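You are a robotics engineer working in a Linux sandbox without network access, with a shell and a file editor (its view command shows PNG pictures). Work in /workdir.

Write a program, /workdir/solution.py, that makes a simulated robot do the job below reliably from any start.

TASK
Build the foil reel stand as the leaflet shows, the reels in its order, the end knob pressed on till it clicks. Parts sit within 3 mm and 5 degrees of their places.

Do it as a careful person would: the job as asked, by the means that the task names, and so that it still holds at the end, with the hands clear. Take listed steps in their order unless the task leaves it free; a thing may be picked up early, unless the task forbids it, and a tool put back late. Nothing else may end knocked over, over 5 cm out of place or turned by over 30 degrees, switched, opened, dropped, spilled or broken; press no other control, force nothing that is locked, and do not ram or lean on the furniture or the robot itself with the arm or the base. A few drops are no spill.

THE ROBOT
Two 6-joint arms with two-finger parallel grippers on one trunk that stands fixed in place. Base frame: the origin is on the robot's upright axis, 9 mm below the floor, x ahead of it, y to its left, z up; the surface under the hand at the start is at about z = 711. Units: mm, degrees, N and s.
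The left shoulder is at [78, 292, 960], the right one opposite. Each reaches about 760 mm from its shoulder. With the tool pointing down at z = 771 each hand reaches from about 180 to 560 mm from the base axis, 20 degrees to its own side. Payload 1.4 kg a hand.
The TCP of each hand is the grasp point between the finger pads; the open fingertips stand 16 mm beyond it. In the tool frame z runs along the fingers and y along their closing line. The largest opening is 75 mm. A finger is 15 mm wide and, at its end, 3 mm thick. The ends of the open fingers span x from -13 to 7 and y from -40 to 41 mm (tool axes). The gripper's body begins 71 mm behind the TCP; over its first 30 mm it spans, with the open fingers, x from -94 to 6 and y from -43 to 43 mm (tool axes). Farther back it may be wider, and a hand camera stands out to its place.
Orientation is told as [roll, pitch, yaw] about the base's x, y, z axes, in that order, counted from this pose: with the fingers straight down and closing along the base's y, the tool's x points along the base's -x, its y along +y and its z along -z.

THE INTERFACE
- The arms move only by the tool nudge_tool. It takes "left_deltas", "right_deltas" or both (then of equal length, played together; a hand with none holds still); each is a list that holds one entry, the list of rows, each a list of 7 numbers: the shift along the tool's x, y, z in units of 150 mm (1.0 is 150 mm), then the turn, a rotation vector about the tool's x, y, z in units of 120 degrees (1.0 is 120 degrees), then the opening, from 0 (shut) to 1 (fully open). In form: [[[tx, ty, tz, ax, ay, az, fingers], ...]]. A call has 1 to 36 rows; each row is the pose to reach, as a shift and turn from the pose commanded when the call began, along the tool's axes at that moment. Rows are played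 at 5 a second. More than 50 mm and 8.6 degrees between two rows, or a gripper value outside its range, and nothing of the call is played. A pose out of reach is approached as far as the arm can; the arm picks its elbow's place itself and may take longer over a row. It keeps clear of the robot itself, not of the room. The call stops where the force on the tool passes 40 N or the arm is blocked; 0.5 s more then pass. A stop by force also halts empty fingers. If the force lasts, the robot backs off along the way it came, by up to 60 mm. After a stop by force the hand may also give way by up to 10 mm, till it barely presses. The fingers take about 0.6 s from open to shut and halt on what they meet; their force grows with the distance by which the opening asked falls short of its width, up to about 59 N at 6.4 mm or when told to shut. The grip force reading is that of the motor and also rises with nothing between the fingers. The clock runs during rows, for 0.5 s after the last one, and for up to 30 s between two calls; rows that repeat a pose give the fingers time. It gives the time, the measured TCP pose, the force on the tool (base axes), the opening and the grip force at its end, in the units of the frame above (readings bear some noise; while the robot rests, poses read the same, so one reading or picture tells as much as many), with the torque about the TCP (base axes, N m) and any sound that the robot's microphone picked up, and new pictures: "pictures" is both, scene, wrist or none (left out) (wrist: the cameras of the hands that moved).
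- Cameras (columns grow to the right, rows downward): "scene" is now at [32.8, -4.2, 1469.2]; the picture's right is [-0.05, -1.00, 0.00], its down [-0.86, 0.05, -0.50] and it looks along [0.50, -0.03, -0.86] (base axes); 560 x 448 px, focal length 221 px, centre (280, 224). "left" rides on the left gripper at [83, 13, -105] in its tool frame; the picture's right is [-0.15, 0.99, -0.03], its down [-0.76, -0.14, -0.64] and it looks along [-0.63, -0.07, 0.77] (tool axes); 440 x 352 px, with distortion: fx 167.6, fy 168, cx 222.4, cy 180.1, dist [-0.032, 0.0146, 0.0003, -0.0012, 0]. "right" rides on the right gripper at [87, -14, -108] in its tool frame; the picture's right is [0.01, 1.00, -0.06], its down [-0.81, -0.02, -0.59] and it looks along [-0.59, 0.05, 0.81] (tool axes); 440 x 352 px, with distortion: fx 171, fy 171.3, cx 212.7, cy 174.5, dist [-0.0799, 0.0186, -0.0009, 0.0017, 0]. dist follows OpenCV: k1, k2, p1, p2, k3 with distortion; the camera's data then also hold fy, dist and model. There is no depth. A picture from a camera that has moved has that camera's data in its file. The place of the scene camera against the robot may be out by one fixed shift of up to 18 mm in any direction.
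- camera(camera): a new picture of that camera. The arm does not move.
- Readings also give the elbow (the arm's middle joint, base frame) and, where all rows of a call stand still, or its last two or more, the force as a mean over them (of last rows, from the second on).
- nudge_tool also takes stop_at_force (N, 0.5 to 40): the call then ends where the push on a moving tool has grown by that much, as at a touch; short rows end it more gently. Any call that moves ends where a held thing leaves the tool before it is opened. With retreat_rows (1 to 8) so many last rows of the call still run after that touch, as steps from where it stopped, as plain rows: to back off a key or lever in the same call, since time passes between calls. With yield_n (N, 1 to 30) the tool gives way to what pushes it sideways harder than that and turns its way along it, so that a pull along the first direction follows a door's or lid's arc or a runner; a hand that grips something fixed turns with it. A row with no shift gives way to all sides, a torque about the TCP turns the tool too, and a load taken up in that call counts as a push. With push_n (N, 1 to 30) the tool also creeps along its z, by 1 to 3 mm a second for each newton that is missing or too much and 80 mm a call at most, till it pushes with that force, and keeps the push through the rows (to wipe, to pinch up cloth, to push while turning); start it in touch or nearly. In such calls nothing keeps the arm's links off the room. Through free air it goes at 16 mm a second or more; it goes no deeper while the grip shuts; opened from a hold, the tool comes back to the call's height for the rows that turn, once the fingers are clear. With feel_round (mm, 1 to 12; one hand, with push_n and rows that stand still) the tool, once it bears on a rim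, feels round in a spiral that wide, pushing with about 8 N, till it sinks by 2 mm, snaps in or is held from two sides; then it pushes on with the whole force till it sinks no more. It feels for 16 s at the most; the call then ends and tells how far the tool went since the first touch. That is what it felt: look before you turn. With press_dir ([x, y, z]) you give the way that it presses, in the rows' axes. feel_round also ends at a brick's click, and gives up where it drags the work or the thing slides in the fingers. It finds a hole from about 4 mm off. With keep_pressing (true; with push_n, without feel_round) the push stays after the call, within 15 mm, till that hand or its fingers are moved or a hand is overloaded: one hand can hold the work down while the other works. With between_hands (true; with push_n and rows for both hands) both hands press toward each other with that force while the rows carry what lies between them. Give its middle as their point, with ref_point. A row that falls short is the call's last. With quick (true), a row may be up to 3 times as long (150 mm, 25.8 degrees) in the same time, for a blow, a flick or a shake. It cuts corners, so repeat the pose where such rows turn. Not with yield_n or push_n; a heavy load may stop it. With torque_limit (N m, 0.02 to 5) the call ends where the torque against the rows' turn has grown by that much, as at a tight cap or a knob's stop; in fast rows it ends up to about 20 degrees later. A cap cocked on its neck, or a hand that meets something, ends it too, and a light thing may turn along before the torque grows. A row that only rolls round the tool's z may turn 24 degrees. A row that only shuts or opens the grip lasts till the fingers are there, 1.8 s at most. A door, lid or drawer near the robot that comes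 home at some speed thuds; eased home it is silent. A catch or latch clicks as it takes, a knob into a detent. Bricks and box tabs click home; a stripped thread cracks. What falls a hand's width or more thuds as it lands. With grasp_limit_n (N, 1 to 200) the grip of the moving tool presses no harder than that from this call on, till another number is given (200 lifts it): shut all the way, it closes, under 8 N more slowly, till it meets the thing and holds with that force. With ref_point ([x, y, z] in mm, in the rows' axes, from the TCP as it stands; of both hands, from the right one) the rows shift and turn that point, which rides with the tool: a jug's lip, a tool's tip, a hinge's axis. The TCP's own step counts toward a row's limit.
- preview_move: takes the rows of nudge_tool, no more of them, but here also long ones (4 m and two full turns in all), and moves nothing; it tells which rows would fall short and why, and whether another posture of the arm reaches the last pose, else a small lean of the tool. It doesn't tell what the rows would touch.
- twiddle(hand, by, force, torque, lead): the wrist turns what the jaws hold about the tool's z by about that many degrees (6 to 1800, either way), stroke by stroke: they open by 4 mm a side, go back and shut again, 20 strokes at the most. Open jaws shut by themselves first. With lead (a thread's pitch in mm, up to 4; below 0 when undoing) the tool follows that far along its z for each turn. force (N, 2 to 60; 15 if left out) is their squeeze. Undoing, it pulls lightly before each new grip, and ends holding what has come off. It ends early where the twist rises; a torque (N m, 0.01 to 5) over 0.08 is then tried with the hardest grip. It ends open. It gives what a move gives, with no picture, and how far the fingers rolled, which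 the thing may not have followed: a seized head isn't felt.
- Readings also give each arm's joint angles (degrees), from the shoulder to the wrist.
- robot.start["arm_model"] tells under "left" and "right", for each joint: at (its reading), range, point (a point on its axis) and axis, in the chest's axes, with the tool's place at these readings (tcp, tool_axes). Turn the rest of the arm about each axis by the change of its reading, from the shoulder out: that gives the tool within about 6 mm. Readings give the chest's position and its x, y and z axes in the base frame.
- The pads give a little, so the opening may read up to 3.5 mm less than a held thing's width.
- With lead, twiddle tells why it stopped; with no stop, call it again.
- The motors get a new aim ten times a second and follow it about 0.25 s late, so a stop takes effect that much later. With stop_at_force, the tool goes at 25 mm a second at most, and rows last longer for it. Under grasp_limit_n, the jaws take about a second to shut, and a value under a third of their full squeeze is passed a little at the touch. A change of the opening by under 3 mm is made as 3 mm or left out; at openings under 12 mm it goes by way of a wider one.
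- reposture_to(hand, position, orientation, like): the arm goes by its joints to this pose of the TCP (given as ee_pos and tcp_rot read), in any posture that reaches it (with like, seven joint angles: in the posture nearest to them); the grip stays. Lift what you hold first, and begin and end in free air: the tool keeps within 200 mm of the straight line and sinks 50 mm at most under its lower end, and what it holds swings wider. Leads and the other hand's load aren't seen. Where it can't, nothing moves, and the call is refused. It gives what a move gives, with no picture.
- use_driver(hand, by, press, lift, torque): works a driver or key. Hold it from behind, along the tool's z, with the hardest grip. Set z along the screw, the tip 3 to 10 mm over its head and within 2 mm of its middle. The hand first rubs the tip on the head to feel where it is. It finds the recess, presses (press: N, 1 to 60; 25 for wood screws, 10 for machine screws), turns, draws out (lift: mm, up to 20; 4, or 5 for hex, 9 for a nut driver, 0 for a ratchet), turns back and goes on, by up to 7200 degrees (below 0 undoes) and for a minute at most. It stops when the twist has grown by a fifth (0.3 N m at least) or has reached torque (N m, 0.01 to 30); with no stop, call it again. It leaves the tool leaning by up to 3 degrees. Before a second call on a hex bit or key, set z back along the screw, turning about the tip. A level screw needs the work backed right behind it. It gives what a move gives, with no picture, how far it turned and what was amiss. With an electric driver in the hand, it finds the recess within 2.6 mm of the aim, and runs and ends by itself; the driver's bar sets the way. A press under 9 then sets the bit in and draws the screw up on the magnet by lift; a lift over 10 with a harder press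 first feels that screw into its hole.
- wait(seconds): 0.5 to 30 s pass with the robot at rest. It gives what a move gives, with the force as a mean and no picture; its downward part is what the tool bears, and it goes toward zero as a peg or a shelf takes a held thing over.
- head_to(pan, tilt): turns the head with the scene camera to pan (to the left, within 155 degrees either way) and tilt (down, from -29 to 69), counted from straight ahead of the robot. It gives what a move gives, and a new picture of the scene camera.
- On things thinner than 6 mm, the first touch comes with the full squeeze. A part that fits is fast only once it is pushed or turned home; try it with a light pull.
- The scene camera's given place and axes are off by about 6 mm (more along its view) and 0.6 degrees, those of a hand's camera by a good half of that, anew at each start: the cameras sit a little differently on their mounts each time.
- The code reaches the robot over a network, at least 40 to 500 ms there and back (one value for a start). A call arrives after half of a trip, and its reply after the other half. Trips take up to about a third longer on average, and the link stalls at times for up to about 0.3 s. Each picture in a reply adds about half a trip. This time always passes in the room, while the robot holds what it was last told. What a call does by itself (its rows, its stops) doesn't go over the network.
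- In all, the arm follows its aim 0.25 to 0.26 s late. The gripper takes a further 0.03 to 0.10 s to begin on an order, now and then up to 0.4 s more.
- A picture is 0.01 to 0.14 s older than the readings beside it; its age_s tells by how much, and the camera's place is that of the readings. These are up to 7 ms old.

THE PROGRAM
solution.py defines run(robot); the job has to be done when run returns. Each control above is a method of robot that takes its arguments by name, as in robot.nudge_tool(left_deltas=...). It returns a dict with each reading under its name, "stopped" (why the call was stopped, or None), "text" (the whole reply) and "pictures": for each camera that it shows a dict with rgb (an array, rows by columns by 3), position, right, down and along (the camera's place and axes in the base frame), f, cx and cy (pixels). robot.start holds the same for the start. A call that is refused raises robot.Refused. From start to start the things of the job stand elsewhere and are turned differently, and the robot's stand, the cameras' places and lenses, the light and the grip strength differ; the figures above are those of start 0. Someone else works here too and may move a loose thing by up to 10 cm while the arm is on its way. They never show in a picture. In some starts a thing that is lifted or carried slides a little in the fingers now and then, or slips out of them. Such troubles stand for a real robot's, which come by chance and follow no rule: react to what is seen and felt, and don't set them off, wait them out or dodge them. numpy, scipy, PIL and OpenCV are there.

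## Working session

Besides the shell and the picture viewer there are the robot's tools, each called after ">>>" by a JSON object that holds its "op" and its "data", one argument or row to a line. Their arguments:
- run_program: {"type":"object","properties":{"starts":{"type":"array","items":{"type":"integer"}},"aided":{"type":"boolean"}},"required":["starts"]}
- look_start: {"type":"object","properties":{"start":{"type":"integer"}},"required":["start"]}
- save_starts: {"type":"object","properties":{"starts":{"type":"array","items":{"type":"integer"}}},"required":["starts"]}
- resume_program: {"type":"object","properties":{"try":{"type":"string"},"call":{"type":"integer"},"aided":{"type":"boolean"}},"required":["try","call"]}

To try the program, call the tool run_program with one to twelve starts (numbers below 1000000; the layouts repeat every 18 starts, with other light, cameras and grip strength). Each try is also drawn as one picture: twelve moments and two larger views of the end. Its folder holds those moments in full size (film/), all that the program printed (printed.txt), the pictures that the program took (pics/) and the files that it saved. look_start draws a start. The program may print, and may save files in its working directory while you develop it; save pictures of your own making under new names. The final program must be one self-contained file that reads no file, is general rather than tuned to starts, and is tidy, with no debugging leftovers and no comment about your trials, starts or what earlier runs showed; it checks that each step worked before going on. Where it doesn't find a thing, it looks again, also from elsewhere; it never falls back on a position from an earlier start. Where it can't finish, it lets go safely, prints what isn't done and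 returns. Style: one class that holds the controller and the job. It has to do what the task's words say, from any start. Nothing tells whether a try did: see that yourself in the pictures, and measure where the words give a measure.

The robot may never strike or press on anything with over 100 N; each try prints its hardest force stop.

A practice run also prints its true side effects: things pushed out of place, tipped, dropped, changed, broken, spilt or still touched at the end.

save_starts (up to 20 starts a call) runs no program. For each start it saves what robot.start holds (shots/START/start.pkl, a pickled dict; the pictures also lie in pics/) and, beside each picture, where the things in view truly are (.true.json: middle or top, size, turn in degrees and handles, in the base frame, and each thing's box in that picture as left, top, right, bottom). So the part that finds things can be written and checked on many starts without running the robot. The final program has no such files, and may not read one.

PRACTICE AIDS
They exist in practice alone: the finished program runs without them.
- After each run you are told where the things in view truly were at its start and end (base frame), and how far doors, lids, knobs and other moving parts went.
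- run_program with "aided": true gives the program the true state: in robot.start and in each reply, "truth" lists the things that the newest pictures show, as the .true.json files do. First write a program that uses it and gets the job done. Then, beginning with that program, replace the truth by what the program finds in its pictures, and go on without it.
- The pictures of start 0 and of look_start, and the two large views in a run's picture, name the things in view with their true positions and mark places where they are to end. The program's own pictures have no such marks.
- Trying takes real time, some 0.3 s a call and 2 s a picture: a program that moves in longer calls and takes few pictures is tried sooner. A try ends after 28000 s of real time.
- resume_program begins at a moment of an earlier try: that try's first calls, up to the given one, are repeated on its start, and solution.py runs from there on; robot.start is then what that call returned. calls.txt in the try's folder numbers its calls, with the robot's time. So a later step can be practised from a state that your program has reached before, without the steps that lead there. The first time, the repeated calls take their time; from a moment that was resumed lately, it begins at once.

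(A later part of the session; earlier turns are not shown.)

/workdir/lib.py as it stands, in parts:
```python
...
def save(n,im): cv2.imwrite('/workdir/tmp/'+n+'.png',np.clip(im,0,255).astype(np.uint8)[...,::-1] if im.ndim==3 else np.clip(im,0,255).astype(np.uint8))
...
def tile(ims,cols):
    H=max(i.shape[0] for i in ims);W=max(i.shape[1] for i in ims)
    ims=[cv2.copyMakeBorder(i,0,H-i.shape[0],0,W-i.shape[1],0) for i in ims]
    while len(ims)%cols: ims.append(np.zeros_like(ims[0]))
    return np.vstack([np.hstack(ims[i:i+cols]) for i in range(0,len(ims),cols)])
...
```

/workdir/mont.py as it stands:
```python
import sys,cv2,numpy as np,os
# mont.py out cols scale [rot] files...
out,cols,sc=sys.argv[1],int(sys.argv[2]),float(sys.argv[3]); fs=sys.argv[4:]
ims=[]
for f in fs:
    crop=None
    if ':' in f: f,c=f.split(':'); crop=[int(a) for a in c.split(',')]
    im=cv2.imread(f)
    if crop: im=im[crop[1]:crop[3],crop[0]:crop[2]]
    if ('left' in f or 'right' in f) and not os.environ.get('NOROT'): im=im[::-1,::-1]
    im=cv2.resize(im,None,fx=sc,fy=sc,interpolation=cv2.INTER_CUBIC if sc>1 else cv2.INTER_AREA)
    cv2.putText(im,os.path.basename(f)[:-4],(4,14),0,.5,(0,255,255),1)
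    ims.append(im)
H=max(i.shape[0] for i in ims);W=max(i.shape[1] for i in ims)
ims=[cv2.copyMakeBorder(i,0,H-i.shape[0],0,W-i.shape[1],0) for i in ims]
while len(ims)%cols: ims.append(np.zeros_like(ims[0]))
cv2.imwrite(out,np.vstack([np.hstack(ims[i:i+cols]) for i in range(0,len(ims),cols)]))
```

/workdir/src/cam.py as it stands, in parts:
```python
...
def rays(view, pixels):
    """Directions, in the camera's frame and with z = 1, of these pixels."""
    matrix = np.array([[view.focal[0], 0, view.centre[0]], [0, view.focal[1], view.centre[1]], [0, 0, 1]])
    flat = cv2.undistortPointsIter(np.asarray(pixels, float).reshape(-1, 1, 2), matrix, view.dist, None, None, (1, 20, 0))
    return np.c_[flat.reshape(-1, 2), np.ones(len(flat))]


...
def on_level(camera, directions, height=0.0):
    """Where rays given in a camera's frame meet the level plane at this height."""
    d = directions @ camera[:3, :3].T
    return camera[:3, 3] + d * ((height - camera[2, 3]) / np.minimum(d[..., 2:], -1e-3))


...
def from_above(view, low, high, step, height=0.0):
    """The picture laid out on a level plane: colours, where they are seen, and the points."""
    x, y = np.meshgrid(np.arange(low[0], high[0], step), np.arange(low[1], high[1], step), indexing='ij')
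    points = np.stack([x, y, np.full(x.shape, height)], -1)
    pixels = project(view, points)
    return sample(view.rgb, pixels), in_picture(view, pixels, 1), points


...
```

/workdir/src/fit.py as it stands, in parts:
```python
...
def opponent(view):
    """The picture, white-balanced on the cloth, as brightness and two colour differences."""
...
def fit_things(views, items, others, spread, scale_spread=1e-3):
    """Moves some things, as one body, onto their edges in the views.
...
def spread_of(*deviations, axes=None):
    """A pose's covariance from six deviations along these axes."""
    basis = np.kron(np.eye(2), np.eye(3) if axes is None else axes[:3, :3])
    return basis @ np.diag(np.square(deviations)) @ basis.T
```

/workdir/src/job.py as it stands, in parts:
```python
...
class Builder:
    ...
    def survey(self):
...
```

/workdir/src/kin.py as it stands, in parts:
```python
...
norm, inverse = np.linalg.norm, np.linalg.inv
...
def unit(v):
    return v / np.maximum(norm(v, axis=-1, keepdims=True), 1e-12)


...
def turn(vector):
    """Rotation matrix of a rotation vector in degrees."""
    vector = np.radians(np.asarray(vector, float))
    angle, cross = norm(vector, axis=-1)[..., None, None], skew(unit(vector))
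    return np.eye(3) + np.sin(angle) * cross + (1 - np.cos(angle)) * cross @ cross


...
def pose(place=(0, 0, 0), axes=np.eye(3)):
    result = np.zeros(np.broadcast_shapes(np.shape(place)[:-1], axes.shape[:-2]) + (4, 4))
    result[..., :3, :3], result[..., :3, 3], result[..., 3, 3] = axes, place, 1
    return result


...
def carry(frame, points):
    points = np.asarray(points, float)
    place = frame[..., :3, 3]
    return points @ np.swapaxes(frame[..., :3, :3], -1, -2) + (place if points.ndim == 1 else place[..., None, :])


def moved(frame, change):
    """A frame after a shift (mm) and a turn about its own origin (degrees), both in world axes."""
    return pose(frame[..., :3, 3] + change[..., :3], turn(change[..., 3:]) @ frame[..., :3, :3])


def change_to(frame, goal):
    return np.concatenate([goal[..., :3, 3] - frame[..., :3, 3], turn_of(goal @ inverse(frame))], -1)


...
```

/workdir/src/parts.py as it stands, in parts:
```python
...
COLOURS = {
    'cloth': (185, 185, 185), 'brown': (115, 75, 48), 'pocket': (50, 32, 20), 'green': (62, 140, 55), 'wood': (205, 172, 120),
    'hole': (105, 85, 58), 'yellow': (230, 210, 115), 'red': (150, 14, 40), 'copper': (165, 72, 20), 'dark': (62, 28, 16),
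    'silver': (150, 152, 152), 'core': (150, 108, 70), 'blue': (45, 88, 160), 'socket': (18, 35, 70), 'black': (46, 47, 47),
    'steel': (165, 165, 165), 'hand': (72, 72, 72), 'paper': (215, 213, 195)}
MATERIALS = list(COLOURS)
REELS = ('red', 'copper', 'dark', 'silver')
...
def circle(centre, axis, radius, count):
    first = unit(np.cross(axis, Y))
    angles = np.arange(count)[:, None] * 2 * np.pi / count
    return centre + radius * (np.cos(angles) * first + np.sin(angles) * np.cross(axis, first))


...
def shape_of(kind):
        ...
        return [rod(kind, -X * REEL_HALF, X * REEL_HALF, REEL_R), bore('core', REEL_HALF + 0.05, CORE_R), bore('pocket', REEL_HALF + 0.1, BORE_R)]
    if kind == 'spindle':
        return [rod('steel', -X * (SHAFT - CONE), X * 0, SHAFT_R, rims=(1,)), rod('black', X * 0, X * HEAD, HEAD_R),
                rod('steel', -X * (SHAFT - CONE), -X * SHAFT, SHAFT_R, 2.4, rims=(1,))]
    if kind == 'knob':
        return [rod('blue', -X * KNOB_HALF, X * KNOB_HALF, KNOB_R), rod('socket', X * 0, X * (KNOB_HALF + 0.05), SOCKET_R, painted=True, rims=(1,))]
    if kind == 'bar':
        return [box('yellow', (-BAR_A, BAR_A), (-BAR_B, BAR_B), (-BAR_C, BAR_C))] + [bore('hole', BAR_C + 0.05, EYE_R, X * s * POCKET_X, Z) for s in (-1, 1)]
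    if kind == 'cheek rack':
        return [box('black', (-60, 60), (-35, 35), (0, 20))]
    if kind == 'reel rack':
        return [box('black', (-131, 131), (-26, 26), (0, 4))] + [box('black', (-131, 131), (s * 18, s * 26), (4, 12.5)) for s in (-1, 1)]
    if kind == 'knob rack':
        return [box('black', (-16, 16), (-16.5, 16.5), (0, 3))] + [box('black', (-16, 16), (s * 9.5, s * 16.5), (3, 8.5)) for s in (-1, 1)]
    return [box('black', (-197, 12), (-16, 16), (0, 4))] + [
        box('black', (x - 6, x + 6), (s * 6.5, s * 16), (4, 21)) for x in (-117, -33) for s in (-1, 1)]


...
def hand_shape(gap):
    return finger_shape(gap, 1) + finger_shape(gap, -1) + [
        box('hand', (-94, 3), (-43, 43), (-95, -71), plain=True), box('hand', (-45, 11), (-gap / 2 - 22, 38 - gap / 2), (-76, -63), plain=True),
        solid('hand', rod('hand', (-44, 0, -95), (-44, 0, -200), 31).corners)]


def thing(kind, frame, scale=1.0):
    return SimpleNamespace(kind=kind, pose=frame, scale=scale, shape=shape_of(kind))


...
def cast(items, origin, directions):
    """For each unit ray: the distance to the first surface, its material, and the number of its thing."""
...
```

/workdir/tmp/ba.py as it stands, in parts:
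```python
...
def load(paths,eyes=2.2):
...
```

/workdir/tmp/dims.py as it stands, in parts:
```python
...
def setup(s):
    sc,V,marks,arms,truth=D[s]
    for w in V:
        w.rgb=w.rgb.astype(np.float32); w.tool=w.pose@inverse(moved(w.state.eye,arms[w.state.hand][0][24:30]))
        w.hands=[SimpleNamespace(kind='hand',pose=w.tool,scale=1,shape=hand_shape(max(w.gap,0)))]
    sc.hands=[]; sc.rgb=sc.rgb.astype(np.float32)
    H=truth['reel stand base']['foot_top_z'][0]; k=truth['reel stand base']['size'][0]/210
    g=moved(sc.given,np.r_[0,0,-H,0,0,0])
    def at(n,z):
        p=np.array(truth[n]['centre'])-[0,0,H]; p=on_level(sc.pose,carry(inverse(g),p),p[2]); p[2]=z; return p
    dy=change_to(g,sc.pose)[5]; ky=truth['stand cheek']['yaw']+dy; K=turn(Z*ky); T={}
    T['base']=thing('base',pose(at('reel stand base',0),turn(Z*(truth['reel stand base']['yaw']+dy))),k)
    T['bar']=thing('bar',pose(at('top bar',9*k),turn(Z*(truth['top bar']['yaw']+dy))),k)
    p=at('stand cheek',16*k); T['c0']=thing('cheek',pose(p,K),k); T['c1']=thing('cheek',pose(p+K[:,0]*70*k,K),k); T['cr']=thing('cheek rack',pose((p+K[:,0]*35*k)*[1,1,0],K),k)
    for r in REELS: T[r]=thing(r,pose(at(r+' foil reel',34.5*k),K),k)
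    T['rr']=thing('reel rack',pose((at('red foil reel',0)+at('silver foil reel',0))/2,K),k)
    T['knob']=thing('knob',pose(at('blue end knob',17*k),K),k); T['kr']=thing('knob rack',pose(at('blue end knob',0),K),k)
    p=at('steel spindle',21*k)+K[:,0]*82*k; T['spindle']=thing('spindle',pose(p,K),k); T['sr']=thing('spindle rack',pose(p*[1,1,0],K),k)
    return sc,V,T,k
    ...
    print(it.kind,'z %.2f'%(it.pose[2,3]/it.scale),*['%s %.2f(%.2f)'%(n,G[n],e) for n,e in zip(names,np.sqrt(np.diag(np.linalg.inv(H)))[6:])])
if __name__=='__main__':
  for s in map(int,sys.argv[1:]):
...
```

>>> {"op": "run_program", "data": {
  "starts": [9,10,11,12,13,14,15,16,17]
}}

```text
start 9: the program ran to its end; ended at 28 s after 8 calls; force stops 0; side effects: none; picture: runs/008_start9/film.png
truly, at the start (base frame, mm): reel stand base middle [523.0, 21.0, 726.0], turned -75.0 degrees; stand cheek middle [494.0, 269.0, 771.0], turned -85.0 degrees; stand cheek middle [501.0, 200.0, 771.0], turned -85.0 degrees; copper foil reel middle [348.0, 169.0, 745.0], turned 75.0 degrees; silver foil reel middle [336.0, 292.0, 745.0], turned 104.0 degrees; red foil reel middle [354.0, 107.0, 745.0], turned 73.0 degrees; dark foil reel middle [342.0, 230.0, 745.0], turned 73.0 degrees; steel spindle middle [356.0, -230.0, 732.0], turned -174.0 degrees; top bar middle [581.0, -260.0, 720.0], turned -65.0 degrees; blue end knob middle [337.0, -27.0, 728.0], turned 175.0 degrees
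truly, at the end (base frame, mm): reel stand base middle [523.0, 21.0, 726.0], turned -75.0 degrees; copper foil reel middle [348.0, 169.0, 745.0], turned 75.0 degrees; silver foil reel middle [336.0, 292.0, 745.0], turned 104.0 degrees; red foil reel middle [354.0, 107.0, 745.0], turned 73.0 degrees; dark foil reel middle [342.0, 230.0, 745.0], turned 73.0 degrees; steel spindle middle [356.0, -230.0, 732.0], turned -174.0 degrees; top bar middle [581.0, -260.0, 720.0], turned -65.0 degrees; blue end knob middle [337.0, -27.0, 728.0], turned 175.0 degrees; leaflet middle [763.0, 16.0, 850.0], turned -80.0 degrees
315 12 [np.float64(0.3), np.float64(0.2), np.float64(0.3), np.float64(0.4), np.float64(0.3), np.float64(0.2), np.float64(0.1), np.float64(0.4), np.float64(0.4), np.float64(0.4), np.float64(0.6), np.float64(0.2)]
/workdir/runs/008_start9 True

start 10: the program ran to its end; ended at 28 s after 8 calls; force stops 0; side effects: none; picture: runs/008_start10/film.png
truly, at the start (base frame, mm): reel stand base middle [610.0, -89.0, 716.0], turned 98.0 degrees; stand cheek middle [584.0, 259.0, 758.0], turned -85.0 degrees; stand cheek middle [589.0, 195.0, 758.0], turned -85.0 degrees; copper foil reel middle [437.0, 163.0, 734.0], turned 165.0 degrees; silver foil reel middle [426.0, 287.0, 734.0], turned 164.0 degrees; red foil reel middle [442.0, 101.0, 734.0], turned 79.0 degrees; dark foil reel middle [431.0, 225.0, 734.0], turned 165.0 degrees; steel spindle middle [441.0, -235.0, 721.0], turned 4.0 degrees; top bar middle [508.0, -253.0, 710.0], turned 98.0 degrees; blue end knob middle [423.0, -33.0, 718.0], turned -85.0 degrees
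truly, at the end (base frame, mm): reel stand base middle [610.0, -89.0, 716.0], turned 98.0 degrees; copper foil reel middle [437.0, 163.0, 734.0], turned 165.0 degrees; silver foil reel middle [426.0, 287.0, 734.0], turned 164.0 degrees; red foil reel middle [442.0, 101.0, 734.0], turned 79.0 degrees; dark foil reel middle [431.0, 225.0, 734.0], turned 165.0 degrees; steel spindle middle [441.0, -235.0, 721.0], turned 4.0 degrees; top bar middle [508.0, -253.0, 710.0], turned 98.0 degrees; blue end knob middle [423.0, -33.0, 718.0], turned -85.0 degrees
225 12 [np.float64(0.1), np.float64(0.4), np.float64(0.4), np.float64(0.3), np.float64(0.3), np.float64(0.2), np.float64(0.1), np.float64(0.2), np.float64(0.2), np.float64(0.2), np.float64(0.3), np.float64(0.2)]
/workdir/runs/008_start10 True

start 11: the program ran to its end; ended at 28 s after 8 calls; force stops 0; side effects: none; picture: runs/008_start11/film.png
truly, at the start (base frame, mm): reel stand base middle [478.0, 157.0, 719.0], turned -85.0 degrees; stand cheek middle [433.0, 365.0, 764.0], turned -76.0 degrees; stand cheek middle [450.0, 297.0, 764.0], turned -76.0 degrees; red foil reel middle [318.0, 185.0, 738.0], turned 174.0 degrees; silver foil reel middle [274.0, 366.0, 738.0], turned 108.0 degrees; copper foil reel middle [303.0, 245.0, 738.0], turned 174.0 degrees; dark foil reel middle [288.0, 305.0, 738.0], turned -92.0 degrees; steel spindle middle [368.0, -149.0, 725.0], turned 13.0 degrees; top bar middle [523.0, -82.0, 713.0], turned -39.0 degrees; blue end knob middle [320.0, 50.0, 721.0], turned 104.0 degrees
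truly, at the end (base frame, mm): reel stand base middle [478.0, 157.0, 719.0], turned -85.0 degrees; red foil reel middle [318.0, 185.0, 738.0], turned 174.0 degrees; silver foil reel middle [274.0, 366.0, 738.0], turned 108.0 degrees; copper foil reel middle [303.0, 245.0, 738.0], turned 174.0 degrees; dark foil reel middle [288.0, 305.0, 738.0], turned -92.0 degrees; steel spindle middle [368.0, -149.0, 725.0], turned 13.0 degrees; top bar middle [523.0, -82.0, 713.0], turned -39.0 degrees; blue end knob middle [320.0, 50.0, 721.0], turned 104.0 degrees; leaflet middle [711.0, 248.0, 846.0], turned -74.0 degrees
312 12 [np.float64(0.6), np.float64(0.3), np.float64(0.3), np.float64(0.5), np.float64(0.3), np.float64(0.1), np.float64(0.3), np.float64(0.2), np.float64(0.3), np.float64(0.3), np.float64(0.4), np.float64(0.2)]
/workdir/runs/008_start11 True

start 12: the program ran to its end; ended at 31 s after 8 calls; force stops 0; side effects: none; picture: runs/008_start12/film.png
truly, at the start (base frame, mm): reel stand base middle [468.0, -243.0, 721.0], turned -16.0 degrees; stand cheek middle [552.0, 30.0, 766.0], turned -100.0 degrees; stand cheek middle [540.0, -39.0, 766.0], turned -100.0 degrees; red foil reel middle [374.0, -90.0, 741.0], turned 81.0 degrees; silver foil reel middle [405.0, 93.0, 741.0], turned -11.0 degrees; copper foil reel middle [385.0, -29.0, 741.0], turned 81.0 degrees; dark foil reel middle [395.0, 32.0, 741.0], turned 81.0 degrees; steel spindle middle [289.0, -417.0, 727.0], turned -10.0 degrees; top bar middle [409.0, -510.0, 715.0], turned -162.0 degrees; blue end knob middle [323.0, -215.0, 724.0], turned 80.0 degrees; leaflet middle [709.0, -374.0, 848.0], turned -101.0 degrees
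truly, at the end (base frame, mm): reel stand base middle [468.0, -243.0, 721.0], turned -16.0 degrees; stand cheek middle [552.0, 30.0, 766.0], turned -100.0 degrees; stand cheek middle [540.0, -39.0, 766.0], turned -100.0 degrees; red foil reel middle [374.0, -90.0, 741.0], turned 81.0 degrees; silver foil reel middle [405.0, 93.0, 741.0], turned -11.0 degrees; copper foil reel middle [385.0, -29.0, 741.0], turned 81.0 degrees; dark foil reel middle [395.0, 32.0, 741.0], turned 81.0 degrees; steel spindle middle [289.0, -417.0, 727.0], turned -10.0 degrees; top bar middle [409.0, -510.0, 715.0], turned -162.0 degrees; blue end knob middle [323.0, -215.0, 724.0], turned 80.0 degrees; leaflet middle [709.0, -374.0, 848.0], turned -101.0 degrees
275 12 [np.float64(0.3), np.float64(0.1), np.float64(0.1), np.float64(0.3), np.float64(0.3), np.float64(0.1), np.float64(0.2), np.float64(0.1), np.float64(0.2), np.float64(0.4), np.float64(0.1), np.float64(0.1)]
/workdir/runs/008_start12 True

start 13: the program ran to its end; ended at 29 s after 8 calls; force stops 0; side effects: none; picture: runs/008_start13/film.png
truly, at the start (base frame, mm): reel stand base middle [572.0, -132.0, 726.0], turned -11.0 degrees; stand cheek middle [576.0, 202.0, 770.0], turned -87.0 degrees; stand cheek middle [580.0, 134.0, 770.0], turned -87.0 degrees; red foil reel middle [429.0, 48.0, 745.0], turned 102.0 degrees; silver foil reel middle [420.0, 233.0, 745.0], turned 90.0 degrees; copper foil reel middle [426.0, 109.0, 745.0], turned 102.0 degrees; dark foil reel middle [423.0, 171.0, 745.0], turned 102.0 degrees; steel spindle middle [415.0, -289.0, 732.0], turned -4.0 degrees; top bar middle [345.0, -189.0, 720.0], turned 85.0 degrees; blue end knob middle [405.0, -86.0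, 728.0], turned 93.0 degrees
truly, at the end (base frame, mm): reel stand base middle [572.0, -132.0, 726.0], turned -11.0 degrees; stand cheek middle [580.0, 134.0, 770.0], turned -87.0 degrees; red foil reel middle [429.0, 48.0, 745.0], turned 102.0 degrees; silver foil reel middle [420.0, 233.0, 745.0], turned 90.0 degrees; copper foil reel middle [426.0, 109.0, 745.0], turned 102.0 degrees; dark foil reel middle [423.0, 171.0, 745.0], turned 102.0 degrees; steel spindle middle [415.0, -289.0, 732.0], turned -4.0 degrees; top bar middle [345.0, -189.0, 720.0], turned 85.0 degrees; blue end knob middle [405.0, -86.0, 728.0], turned 93.0 degrees
343 12 [np.float64(0.4), np.float64(0.2), np.float64(0.2), np.float64(0.4), np.float64(0.3), np.float64(0.3), np.float64(0.1), np.float64(0.2), np.float64(0.5), np.float64(0.2), np.float64(0.5), np.float64(0.3)]
/workdir/runs/008_start13 True

start 14: the program ran to its end; ended at 29 s after 8 calls; force stops 0; side effects: none; picture: runs/008_start14/film.png
truly, at the start (base frame, mm): reel stand base middle [477.0, -119.0, 713.0], turned -151.0 degrees; stand cheek middle [492.0, 185.0, 757.0], turned -90.0 degrees; stand cheek middle [492.0, 117.0, 757.0], turned -90.0 degrees; red foil reel middle [338.0, 37.0, 732.0], turned -107.0 degrees; silver foil reel middle [337.0, 223.0, 732.0], turned 123.0 degrees; copper foil reel middle [338.0, 99.0, 732.0], turned -107.0 degrees; dark foil reel middle [337.0, 161.0, 732.0], turned -108.0 degrees; steel spindle middle [310.0, -299.0, 719.0], turned -1.0 degrees; top bar middle [472.0, -325.0, 707.0], turned 168.0 degrees; blue end knob middle [309.0, -95.0, 716.0], turned 90.0 degrees
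truly, at the end (base frame, mm): reel stand base middle [477.0, -119.0, 713.0], turned -151.0 degrees; stand cheek middle [492.0, 117.0, 757.0], turned -90.0 degrees; red foil reel middle [338.0, 37.0, 732.0], turned -107.0 degrees; silver foil reel middle [337.0, 223.0, 732.0], turned 123.0 degrees; copper foil reel middle [338.0, 99.0, 732.0], turned -107.0 degrees; dark foil reel middle [337.0, 161.0, 732.0], turned -108.0 degrees; steel spindle middle [310.0, -299.0, 719.0], turned -1.0 degrees; top bar middle [472.0, -325.0, 707.0], turned 168.0 degrees; blue end knob middle [309.0, -95.0, 716.0], turned 90.0 degrees; leaflet middle [740.0, -92.0, 831.0], turned -83.0 degrees
298 12 [np.float64(0.4), np.float64(0.2), np.float64(0.3), np.float64(0.3), np.float64(0.2), np.float64(0.3), np.float64(0.4), np.float64(0.5), np.float64(0.5), np.float64(0.3), np.float64(0.5), np.float64(0.4)]
/workdir/runs/008_start14 True

start 15: the program ran to its end; ended at 32 s after 8 calls; force stops 0; side effects: none; picture: runs/008_start15/film.png
truly, at the start (base frame, mm): reel stand base middle [508.0, -110.0, 719.0], turned 56.0 degrees; stand cheek middle [572.0, 170.0, 762.0], turned -104.0 degrees; stand cheek middle [557.0, 105.0, 762.0], turned -104.0 degrees; copper foil reel middle [402.0, 124.0, 738.0], turned -106.0 degrees; silver foil reel middle [431.0, 245.0, 738.0], turned -106.0 degrees; red foil reel middle [387.0, 64.0, 738.0], turned -106.0 degrees; dark foil reel middle [417.0, 185.0, 738.0], turned -106.0 degrees; steel spindle middle [278.0, -255.0, 725.0], turned -15.0 degrees; top bar middle [360.0, -344.0, 714.0], turned -93.0 degrees; blue end knob middle [327.0, -57.0, 721.0], turned -104.0 degrees
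truly, at the end (base frame, mm): reel stand base middle [508.0, -110.0, 719.0], turned 56.0 degrees; stand cheek middle [557.0, 105.0, 762.0], turned -104.0 degrees; copper foil reel middle [402.0, 124.0, 738.0], turned -106.0 degrees; silver foil reel middle [431.0, 245.0, 738.0], turned -106.0 degrees; red foil reel middle [387.0, 64.0, 738.0], turned -106.0 degrees; dark foil reel middle [417.0, 185.0, 738.0], turned -106.0 degrees; steel spindle middle [278.0, -255.0, 725.0], turned -15.0 degrees; top bar middle [360.0, -344.0, 714.0], turned -93.0 degrees; blue end knob middle [327.0, -57.0, 721.0], turned -104.0 degrees; leaflet middle [750.0, -144.0, 828.0], turned -91.0 degrees
420 12 [np.float64(0.4), np.float64(0.3), np.float64(0.3), np.float64(0.3), np.float64(0.4), np.float64(0.3), np.float64(0.4), np.float64(0.2), np.float64(0.3), np.float64(0.2), np.float64(0.4), np.float64(0.1)]
/workdir/runs/008_start15 True

start 16: the program ran to its end; ended at 30 s after 8 calls; force stops 0; side effects: none; picture: runs/008_start16/film.png
truly, at the start (base frame, mm): reel stand base middle [484.0, -262.0, 720.0], turned 160.0 degrees; stand cheek middle [558.0, 112.0, 764.0], turned -99.0 degrees; stand cheek middle [547.0, 43.0, 764.0], turned -99.0 degrees; copper foil reel middle [391.0, 51.0, 739.0], turned -109.0 degrees; silver foil reel middle [410.0, 174.0, 739.0], turned 143.0 degrees; red foil reel middle [382.0, -10.0, 739.0], turned -109.0 degrees; dark foil reel middle [401.0, 112.0, 739.0], turned -109.0 degrees; steel spindle middle [301.0, -338.0, 726.0], turned -9.0 degrees; top bar middle [265.0, -217.0, 714.0], turned 80.0 degrees; blue end knob middle [332.0, -136.0, 722.0], turned 81.0 degrees; leaflet middle [772.0,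 -158.0, 837.0], turned -100.0 degrees
truly, at the end (base frame, mm): reel stand base middle [484.0, -262.0, 720.0], turned 160.0 degrees; stand cheek middle [547.0, 43.0, 764.0], turned -99.0 degrees; copper foil reel middle [391.0, 51.0, 739.0], turned -109.0 degrees; silver foil reel middle [410.0, 174.0, 739.0], turned 143.0 degrees; red foil reel middle [382.0, -10.0, 739.0], turned -109.0 degrees; dark foil reel middle [401.0, 112.0, 739.0], turned -109.0 degrees; steel spindle middle [301.0, -338.0, 726.0], turned -9.0 degrees; top bar middle [265.0, -217.0, 714.0], turned 80.0 degrees; blue end knob middle [332.0, -136.0, 722.0], turned 81.0 degrees
273 12 [np.float64(0.3), np.float64(0.2), np.float64(0.2), np.float64(0.3), np.float64(0.2), np.float64(0.4), np.float64(0.3), np.float64(0.3), np.float64(0.5), np.float64(0.1), np.float64(0.7), np.float64(0.3)]
/workdir/runs/008_start16 True

start 17: the program ran to its end; ended at 29 s after 8 calls; force stops 0; side effects: none; picture: runs/008_start17/film.png
truly, at the start (base frame, mm): reel stand base middle [499.0, -58.0, 707.0], turned -80.0 degrees; stand cheek middle [466.0, 203.0, 750.0], turned -90.0 degrees; stand cheek middle [468.0, 136.0, 750.0], turned -92.0 degrees; copper foil reel middle [312.0, 118.0, 726.0], turned -114.0 degrees; silver foil reel middle [311.0, 242.0, 726.0], turned 85.0 degrees; red foil reel middle [312.0, 56.0, 726.0], turned -114.0 degrees; dark foil reel middle [311.0, 180.0, 726.0], turned -118.0 degrees; steel spindle middle [285.0, -280.0, 713.0], turned -1.0 degrees; top bar middle [417.0, -330.0, 701.0], turned -16.0 degrees; blue end knob middle [283.0, -77.0, 709.0], turned -90.0 degrees; leaflet middle [692.0, -127.0, 834.0], turned -92.0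 degrees
truly, at the end (base frame, mm): reel stand base middle [499.0, -58.0, 707.0], turned -80.0 degrees; stand cheek middle [466.0, 203.0, 750.0], turned -90.0 degrees; stand cheek middle [468.0, 136.0, 750.0], turned -92.0 degrees; copper foil reel middle [312.0, 118.0, 726.0], turned -114.0 degrees; silver foil reel middle [311.0, 242.0, 726.0], turned 85.0 degrees; red foil reel middle [312.0, 56.0, 726.0], turned -114.0 degrees; dark foil reel middle [311.0, 180.0, 726.0], turned -118.0 degrees; steel spindle middle [285.0, -280.0, 713.0], turned -1.0 degrees; top bar middle [417.0, -330.0, 701.0], turned -16.0 degrees; blue end knob middle [283.0, -77.0, 709.0], turned -90.0 degrees; leaflet middle [692.0, -127.0, 834.0], turned -92.0 degrees
357 12 [np.float64(0.4), np.float64(0.2), np.float64(0.3), np.float64(0.1), np.float64(0.5), np.float64(0.2), np.float64(0.1), np.float64(0.3), np.float64(0.4), np.float64(0.5), np.float64(0.5), np.float64(0.3)]
/workdir/runs/008_start17 True
```

```bash
cd /workdir && cat > tmp/t.py <<'EOF'
from lib import *
ims=[]
for s in range(18):
    B=pickle.load(open(f'runs/007_start{s}/survey.pkl','rb')); v=B['scene']; v.rgb=v.rgb.astype(np.float32); opponent(v); v.rgb=v.even
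    im,seen,P=from_above(v,(120,-700),(1000,560),3.2); im=np.clip(im,0,255).astype(np.uint8)
    for m in B['marks']: im[int((m[0]-120)/3.2+.5),int((m[1]+700)/3.2+.5)]=(255,0,0)
    ims.append(im[::-1,::-1])
save('a',tile(ims,5))
EOF
./py tmp/t.py
```

```text
Traceback (most recent call last):
  File "/workdir/tmp/t.py", line 6, in <module>
    for m in B['marks']: im[int((m[0]-120)/3.2+.5),int((m[1]+700)/3.2+.5)]=(255,0,0)
                         ~~^^^^^^^^^^^^^^^^^^^^^^^^^^^^^^^^^^^^^^^^^^^^^^^
IndexError: index 398 is out of bounds for axis 1 with size 394
```

```bash
cd /workdir && cat >> lib.py <<'EOF'
def survey_of(s):
    B=pickle.load(open(sorted(glob.glob(f'runs/*_start{s}/survey.pkl'))[-1],'rb'))
    for v in [B['scene']]+B['views']:
        v.rgb=v.rgb.astype(np.float32); v.hands=[]
        if hasattr(v,'state'): v.hands=[SimpleNamespace(kind='hand',pose=v.pose@inverse(moved(v.state.eye,B['arms'][v.state.hand].errors[24:30])),scale=1,shape=hand_shape(75))]
    return SimpleNamespace(**B)
def truth_of(s):
    T={}
    for f in glob.glob(f'/workdir/shots/{s}/pics/*.true.json'):
        d=json.load(open(f))
        for t in (d if isinstance(d,list) else d['things']): T[t['name']]=t
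    return T
EOF
cat > tmp/t.py <<'EOF'
from lib import *
ims=[]
for s in range(18):
    B=survey_of(s); v=B.scene; opponent(v); v.rgb=v.even
    im,seen,P=from_above(v,(120,-700),(1000,560),3.2); im=np.clip(im,0,255).astype(np.uint8)
    for m in B.marks: cv2.circle(im,(int((m[1]+700)/3.2+.5),int((m[0]-120)/3.2+.5)),1,(255,0,0),-1)
    ims.append(im[::-1,::-1])
save('a',tile(ims,5))
EOF
./py tmp/t.py
```

```text
(no output)
```

View /workdir/tmp/a.png

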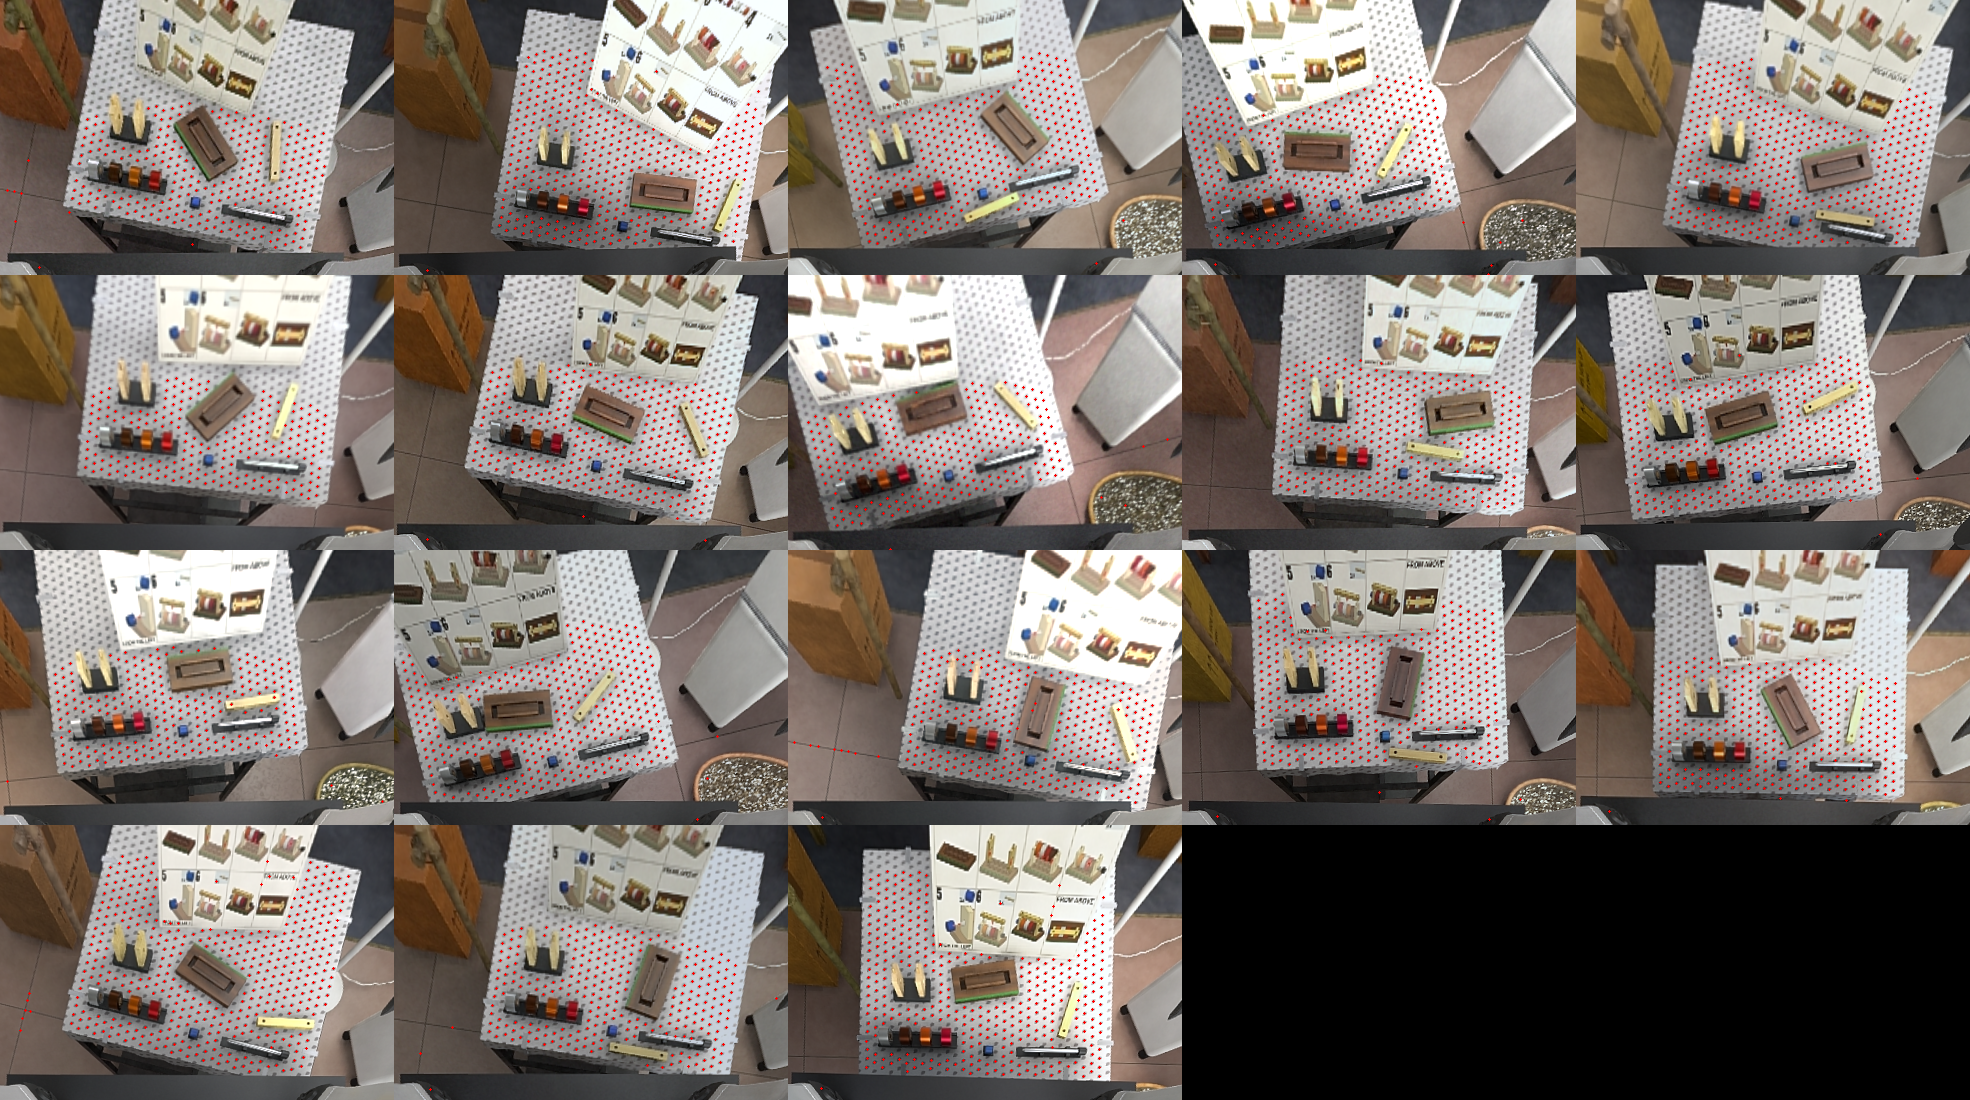

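```bash
cd /workdir && cat > tmp/gt.py <<'EOF'
from lib import *
def setup(s):
    B=survey_of(s); sc=B.scene; truth=truth_of(s)
    H=truth['reel stand base']['foot_top_z'][0]; k=truth['reel stand base']['size'][0]/210
    g=moved(sc.given,np.r_[0,0,-H,0,0,0])
    def at(n,z):
        p=np.array(truth[n]['centre'])-[0,0,H]; p=on_level(sc.pose,carry(inverse(g),p),p[2]); p[2]=z; return p
    dy=change_to(g,sc.pose)[5]; ky=truth['stand cheek']['yaw']+dy; K=turn(Z*ky); T={}
    T['base']=thing('base',pose(at('reel stand base',0),turn(Z*(truth['reel stand base']['yaw']+dy))),k)
    T['bar']=thing('bar',pose(at('top bar',9*k),turn(Z*(truth['top bar']['yaw']+dy))),k)
    for r in REELS: T[r]=thing(r,pose(at(r+' foil reel',34.5*k),K),k)
    T['rr']=thing('reel rack',pose((at('red foil reel',0)+at('silver foil reel',0))/2,K),k)
    p=at('stand cheek',20*k)
    if carry(inverse(T['rr'].pose),p)[0]>-19: p-=K[:,0]*70*k
    T['c0']=thing('cheek',pose(p,K),k); T['c1']=thing('cheek',pose(p+K[:,0]*70*k,K),k); T['cr']=thing('cheek rack',pose((p+K[:,0]*35*k)*[1,1,0],K),k)
    T['knob']=thing('knob',pose(at('blue end knob',17.3*k),K),k); T['kr']=thing('knob rack',pose(at('blue end knob',0),K),k)
    p=at('steel spindle',21.3*k)+K[:,0]*78*k; T['spindle']=thing('spindle',pose(p,K),k); T['sr']=thing('spindle rack',pose(p*[1,1,0],K),k)
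    L=list(T.values())
    for V in ([sc],B.views): fit_things(V,L,[],spread_of(12,12,0,0,0,1.5))
    for grp in (['base'],['bar'],['c0','c1','cr'],['knob','kr'],['spindle','sr'],[*REELS,'rr']):
        r=fit_things(B.views,[T[n] for n in grp],[T[n] for n in T if n not in grp],spread_of(2,2,0,0,0,1),1); print('%s %.2f %.3f'%(grp[0],r.share,T[grp[0]].scale/k),end=' | ')
    print(s,'%.3f'%k,'pitch %.1f'%(norm(np.subtract(truth['red foil reel']['centre'],truth['silver foil reel']['centre']))/3),truth['red foil reel']['size'],truth['steel spindle']['size'],truth['blue end knob']['size'],truth['stand cheek']['size'])
    return B,T
if __name__=='__main__':
    G={};S={}
    for s in range(18):
        B,T=setup(s); G[s]={n:(t.kind,t.pose,t.scale) for n,t in T.items()}
        for v in [B.scene]+B.views:
            opponent(v); u,w=np.meshgrid(np.arange(0,v.size[0],2),np.arange(0,v.size[1],2))
            d,m,o=cast(list(T.values())+v.hands,v.pose[:3,3],unit(rays(v,np.stack([u,w],-1)))@v.pose[:3,:3].T); m=m.reshape(u.shape)
            for i,n in enumerate(MATERIALS[1:],1):
                k=cv2.erode((m==i).astype(np.uint8),np.ones((3,3)))>0
                if k.sum()>3: c=v.even[::2,::2][k]; S.setdefault(n,[]).append(np.c_[c[np.random.randint(len(c),size=40)],np.full(40,s)])
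    pickle.dump((G,S),open('tmp/gt.pkl','wb'))
EOF
time ./py tmp/gt.py; cat > tmp/t.py <<'EOF'
from lib import *
G,S=pickle.load(open('tmp/gt.pkl','rb'))
M=np.array([[1/3,1/3,1/3],[.707,-.707,0],[.408,.408,-.816]])
im=np.full((700,1500,3),255,np.uint8)
for n,c in S.items():
    c=np.vstack(c); f=np.log(c[:,:3]+15)@M.T; m=np.median(f,0); u=unit(m[1:]); g=np.c_[f[:,0],f[:,1:]@u,f[:,1:]@[-u[1],u[0]]]
    print(n,(np.exp(inverse(M)@m)-15).round(),np.median(g,0),(np.percentile(g,95,axis=0)-np.percentile(g,5,axis=0))/3.3)
    if n in('hand','hole','core','pocket','socket'): continue
    for p in f[np.random.randint(len(f),size=1500)]:
        cv2.circle(im,(int(200+p[1]*300),int(400-p[2]*300)),1,COLOURS[n],-1); cv2.circle(im,(int(900+norm(p[1:])*300),int(700-(p[0]-3)*250)),1,COLOURS[n],-1)
save('a',im)
EOF
./py tmp/t.py
```

```text
base 0.94 0.997 | bar 0.99 0.998 | c0 0.95 0.996 | knob 0.95 0.980 | spindle 0.83 0.992 | red 0.65 0.996 | 0 0.986 pitch 62.2 [55.0, 55.0, 30.0] [26.0, 26.0, 201.0] [26.0, 26.0, 22.0] [16.0, 55.0, 111.0]
base 0.95 0.995 | bar 0.89 0.988 | c0 0.94 0.994 | knob 0.87 1.004 | spindle 0.80 0.989 | red 0.63 1.010 | 1 0.938 pitch 62.1 [52.0, 52.0, 28.0] [24.0, 24.0, 191.0] [24.0, 24.0, 21.0] [15.0, 52.0, 105.0]
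base 0.96 0.997 | bar 0.98 0.998 | c0 0.94 0.998 | knob 0.94 0.984 | spindle 0.85 0.993 | red 0.69 0.989 | 2 0.976 pitch 62.1 [55.0, 55.0, 29.0] [25.0, 25.0, 199.0] [25.0, 25.0, 22.0] [16.0, 55.0, 109.0]
base 0.96 0.994 | bar 0.94 0.993 | c0 0.95 0.995 | knob 0.93 0.979 | spindle 0.91 0.987 | red 0.53 0.996 | 3 0.986 pitch 62.2 [55.0, 55.0, 30.0] [26.0, 26.0, 201.0] [26.0, 26.0, 22.0] [16.0, 55.0, 110.0]
base 0.97 0.999 | bar 0.96 1.000 | c0 0.96 0.997 | knob 0.91 0.984 | spindle 0.57 0.994 | red 0.60 1.005 | 4 0.990 pitch 62.1 [56.0, 56.0, 30.0] [26.0, 26.0, 202.0] [26.0, 26.0, 22.0] [16.0, 56.0, 111.0]
base 0.95 0.996 | bar 0.97 0.999 | c0 0.94 0.996 | knob 0.96 0.986 | spindle 0.82 0.992 | red 0.73 0.998 | 5 0.952 pitch 61.9 [53.0, 53.0, 29.0] [25.0, 25.0, 195.0] [25.0, 25.0, 21.0] [15.0, 53.0, 107.0]
base 0.96 0.995 | bar 0.96 0.997 | c0 0.96 0.995 | knob 0.95 0.989 | spindle 0.85 0.991 | red 0.65 0.995 | 6 0.962 pitch 62.0 [54.0, 54.0, 29.0] [25.0, 25.0, 196.0] [25.0, 25.0, 21.0] [15.0, 54.0, 108.0]
base 0.91 0.992 | bar 0.95 0.996 | c0 0.94 0.998 | knob 0.88 0.982 | spindle 0.89 0.990 | red 0.56 0.993 | 7 0.967 pitch 62.1 [54.0, 54.0, 29.0] [25.0, 25.0, 198.0] [25.0, 25.0, 21.0] [16.0, 54.0, 108.0]
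base 0.96 0.995 | bar 0.94 0.998 | c0 0.93 0.996 | knob 0.92 0.980 | spindle 0.80 0.990 | red 0.48 1.003 | 8 0.967 pitch 61.8 [54.0, 54.0, 29.0] [25.0, 25.0, 198.0] [25.0, 25.0, 21.0] [16.0, 54.0, 108.0]
base 0.98 0.995 | bar 0.97 0.994 | c0 0.94 0.998 | knob 0.94 0.981 | spindle 0.87 0.992 | red 0.60 1.000 | 9 0.990 pitch 62.0 [56.0, 56.0, 30.0] [26.0, 26.0, 202.0] [26.0, 26.0, 22.0] [16.0, 56.0, 111.0]
base 0.95 0.994 | bar 1.00 0.994 | c0 0.94 0.994 | knob 0.90 0.996 | spindle 0.82 0.989 | red 0.76 0.997 | 10 0.929 pitch 62.2 [52.0, 52.0, 28.0] [24.0, 24.0, 189.0] [24.0, 24.0, 20.0] [15.0, 52.0, 104.0]
base 0.95 0.996 | bar 0.93 0.996 | c0 0.92 1.000 | knob 0.92 0.976 | spindle 0.83 0.990 | red 0.49 0.995 | 11 0.995 pitch 62.1 [56.0, 56.0, 30.0] [26.0, 26.0, 203.0] [26.0, 26.0, 22.0] [16.0, 56.0, 112.0]
base 0.96 0.994 | bar 0.94 0.998 | c0 0.97 0.995 | knob 0.90 0.982 | spindle 0.80 0.988 | red 0.55 1.005 | 12 0.995 pitch 61.9 [56.0, 56.0, 30.0] [26.0, 26.0, 203.0] [26.0, 26.0, 22.0] [16.0, 56.0, 111.0]
base 0.96 0.992 | bar 0.94 0.993 | c0 0.95 0.993 | knob 0.97 0.980 | spindle 0.85 0.989 | red 0.62 0.998 | 13 0.981 pitch 61.7 [55.0, 55.0, 29.0] [25.0, 25.0, 200.0] [25.0, 25.0, 22.0] [16.0, 55.0, 110.0]
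base 0.95 0.995 | bar 0.79 0.999 | c0 0.93 0.996 | knob 0.96 0.984 | spindle 0.88 0.991 | red 0.62 0.990 | 14 0.976 pitch 62.0 [55.0, 55.0, 29.0] [25.0, 25.0, 200.0] [25.0, 25.0, 22.0] [16.0, 55.0, 110.0]
base 0.96 0.994 | bar 0.98 0.995 | c0 0.98 0.993 | knob 0.96 0.993 | spindle 0.84 0.993 | red 0.88 0.991 | 15 0.957 pitch 62.1 [53.0, 53.0, 29.0] [25.0, 25.0, 195.0] [25.0, 25.0, 21.0] [15.0, 53.0, 107.0]
base 0.97 0.996 | bar 0.98 0.996 | c0 0.95 0.994 | knob 0.98 0.985 | spindle 0.82 0.990 | red 0.65 0.998 | 16 0.995 pitch 62.0 [56.0, 56.0, 30.0] [26.0, 26.0, 203.0] [26.0, 26.0, 22.0] [16.0, 56.0, 111.0]
base 0.96 0.995 | bar 0.95 0.996 | c0 0.93 1.000 | knob 0.94 0.993 | spindle 0.87 0.992 | red 0.49 1.006 | 17 0.957 pitch 62.0 [54.0, 54.0, 29.0] [25.0, 25.0, 196.0] [25.0, 25.0, 21.0] [15.0, 54.0, 107.0]
brown [110.  86.  71.] [4.63 0.27 0.  ] [0.33 0.11 0.03]
wood [196. 176. 128.] [5.19 0.29 0.  ] [0.23 0.06 0.02]
yellow [213. 195. 135.] [5.26 0.31 0.  ] [0.28 0.08 0.03]
red [96. 14. 23.] [3.91 1.02 0.02] [0.52 0.23 0.19]
copper [113.  52.  17.] [4.18 0.99 0.02] [0.61 0.34 0.13]
dark [51. 26. 15.] [3.77 0.56 0.01] [0.56 0.18 0.07]
silver [129. 130. 129.] [ 4.97  0.01 -0.  ] [0.47 0.02 0.04]
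black [44. 46. 46.] [4.1  0.02 0.  ] [0.3  0.02 0.02]
pocket [39. 28. 20.] [ 3.77  0.31 -0.  ] [0.32 0.14 0.04]
green [ 76. 136.  69.] [4.65 0.45 0.02] [0.25 0.07 0.05]
hand [62. 62. 62.] [ 4.35  0.01 -0.  ] [0.46 0.03 0.02]
blue [ 51.  79. 142.] [ 4.6   0.61 -0.01] [0.26 0.11 0.05]
steel [159. 161. 161.] [ 5.17  0.01 -0.  ] [0.34 0.02 0.01]
hole [39. 30. 16.] [3.75 0.4  0.02] [0.46 0.19 0.07]
real	1m4.340s
user	1m3.044s
sys	0m1.276s
```

View /workdir/tmp/a.png

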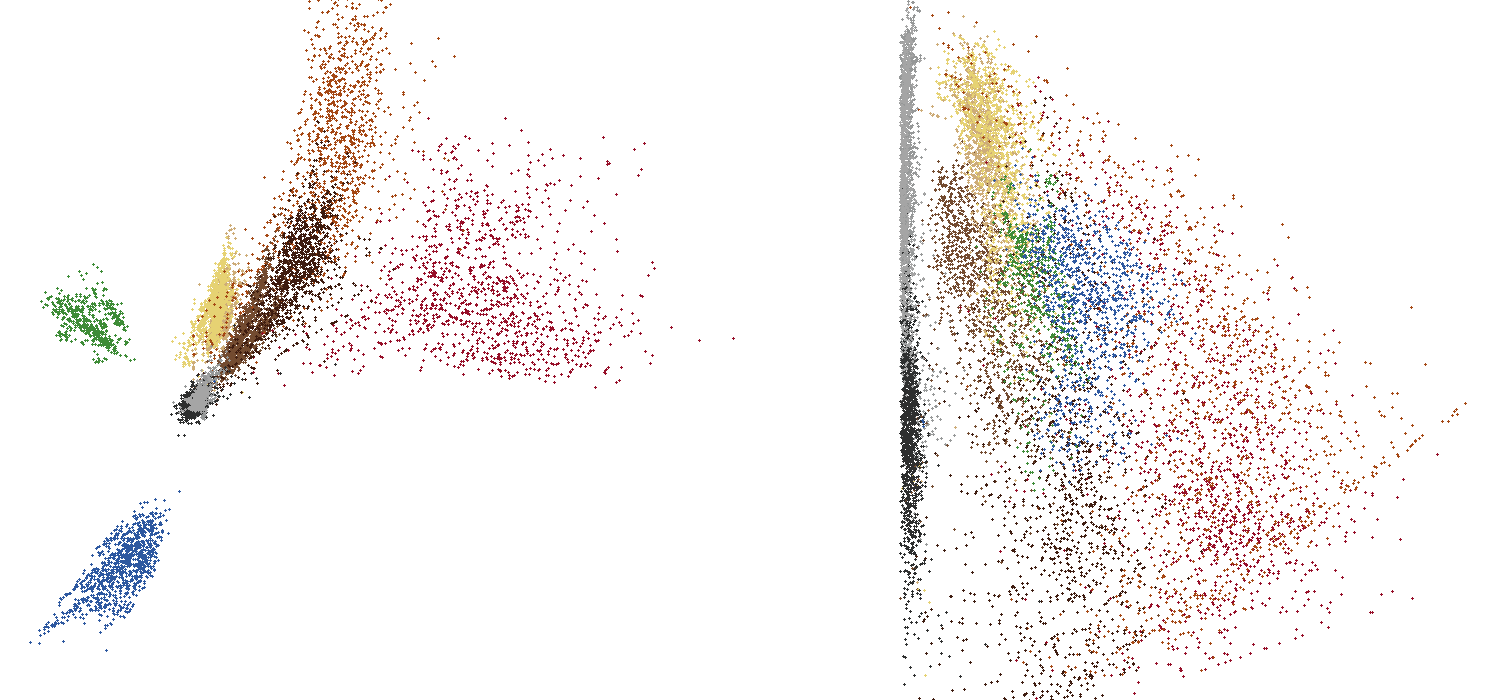

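```bash
cd /workdir && cat > tmp/t.py <<'EOF'
from lib import *
for s in range(18):
    t=truth_of(s).get('leaflet'); print(s,t)
EOF
./py tmp/t.py | grep -v None; python3 mont.py tmp/b.png 3 1.5 runs/008_start17/pics/00{4_right,7_left}.png runs/007_start7/pics/007_left.png runs/008_start12/pics/004_right.png runs/007_start1/pics/006_right.png runs/007_start5/pics/004_right.png
```

```text
1 {'name': 'leaflet', 'centre': [670.0, -303.0, 846.0], 'size': [425.0, 195.0, 269.0], 'yaw': -119.0, 'tilt': 0, 'foot_top_z': [711.0, 980.0], 'box': [5, 175, 215, 322]}
4 {'name': 'leaflet', 'centre': [711.0, -241.0, 841.0], 'size': [425.0, 195.0, 268.0], 'yaw': -109.0, 'tilt': 0, 'foot_top_z': [707.0, 976.0], 'box': [-13, 218, 196, 360]}
12 {'name': 'leaflet', 'centre': [709.0, -374.0, 848.0], 'size': [449.0, 206.0, 284.0], 'yaw': -101.0, 'tilt': 0, 'foot_top_z': [706.0, 990.0], 'box': [-7, 237, 88, 371]}
16 {'name': 'leaflet', 'centre': [772.0, -158.0, 837.0], 'size': [419.0, 192.0, 265.0], 'yaw': -100.0, 'tilt': 0, 'foot_top_z': [705.0, 970.0], 'box': [-14, 214, 102, 343]}
17 {'name': 'leaflet', 'centre': [692.0, -127.0, 834.0], 'size': [447.0, 205.0, 282.0], 'yaw': -92.0, 'tilt': 0, 'foot_top_z': [693.0, 975.0], 'box': [53, 176, 224, 302]}
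```

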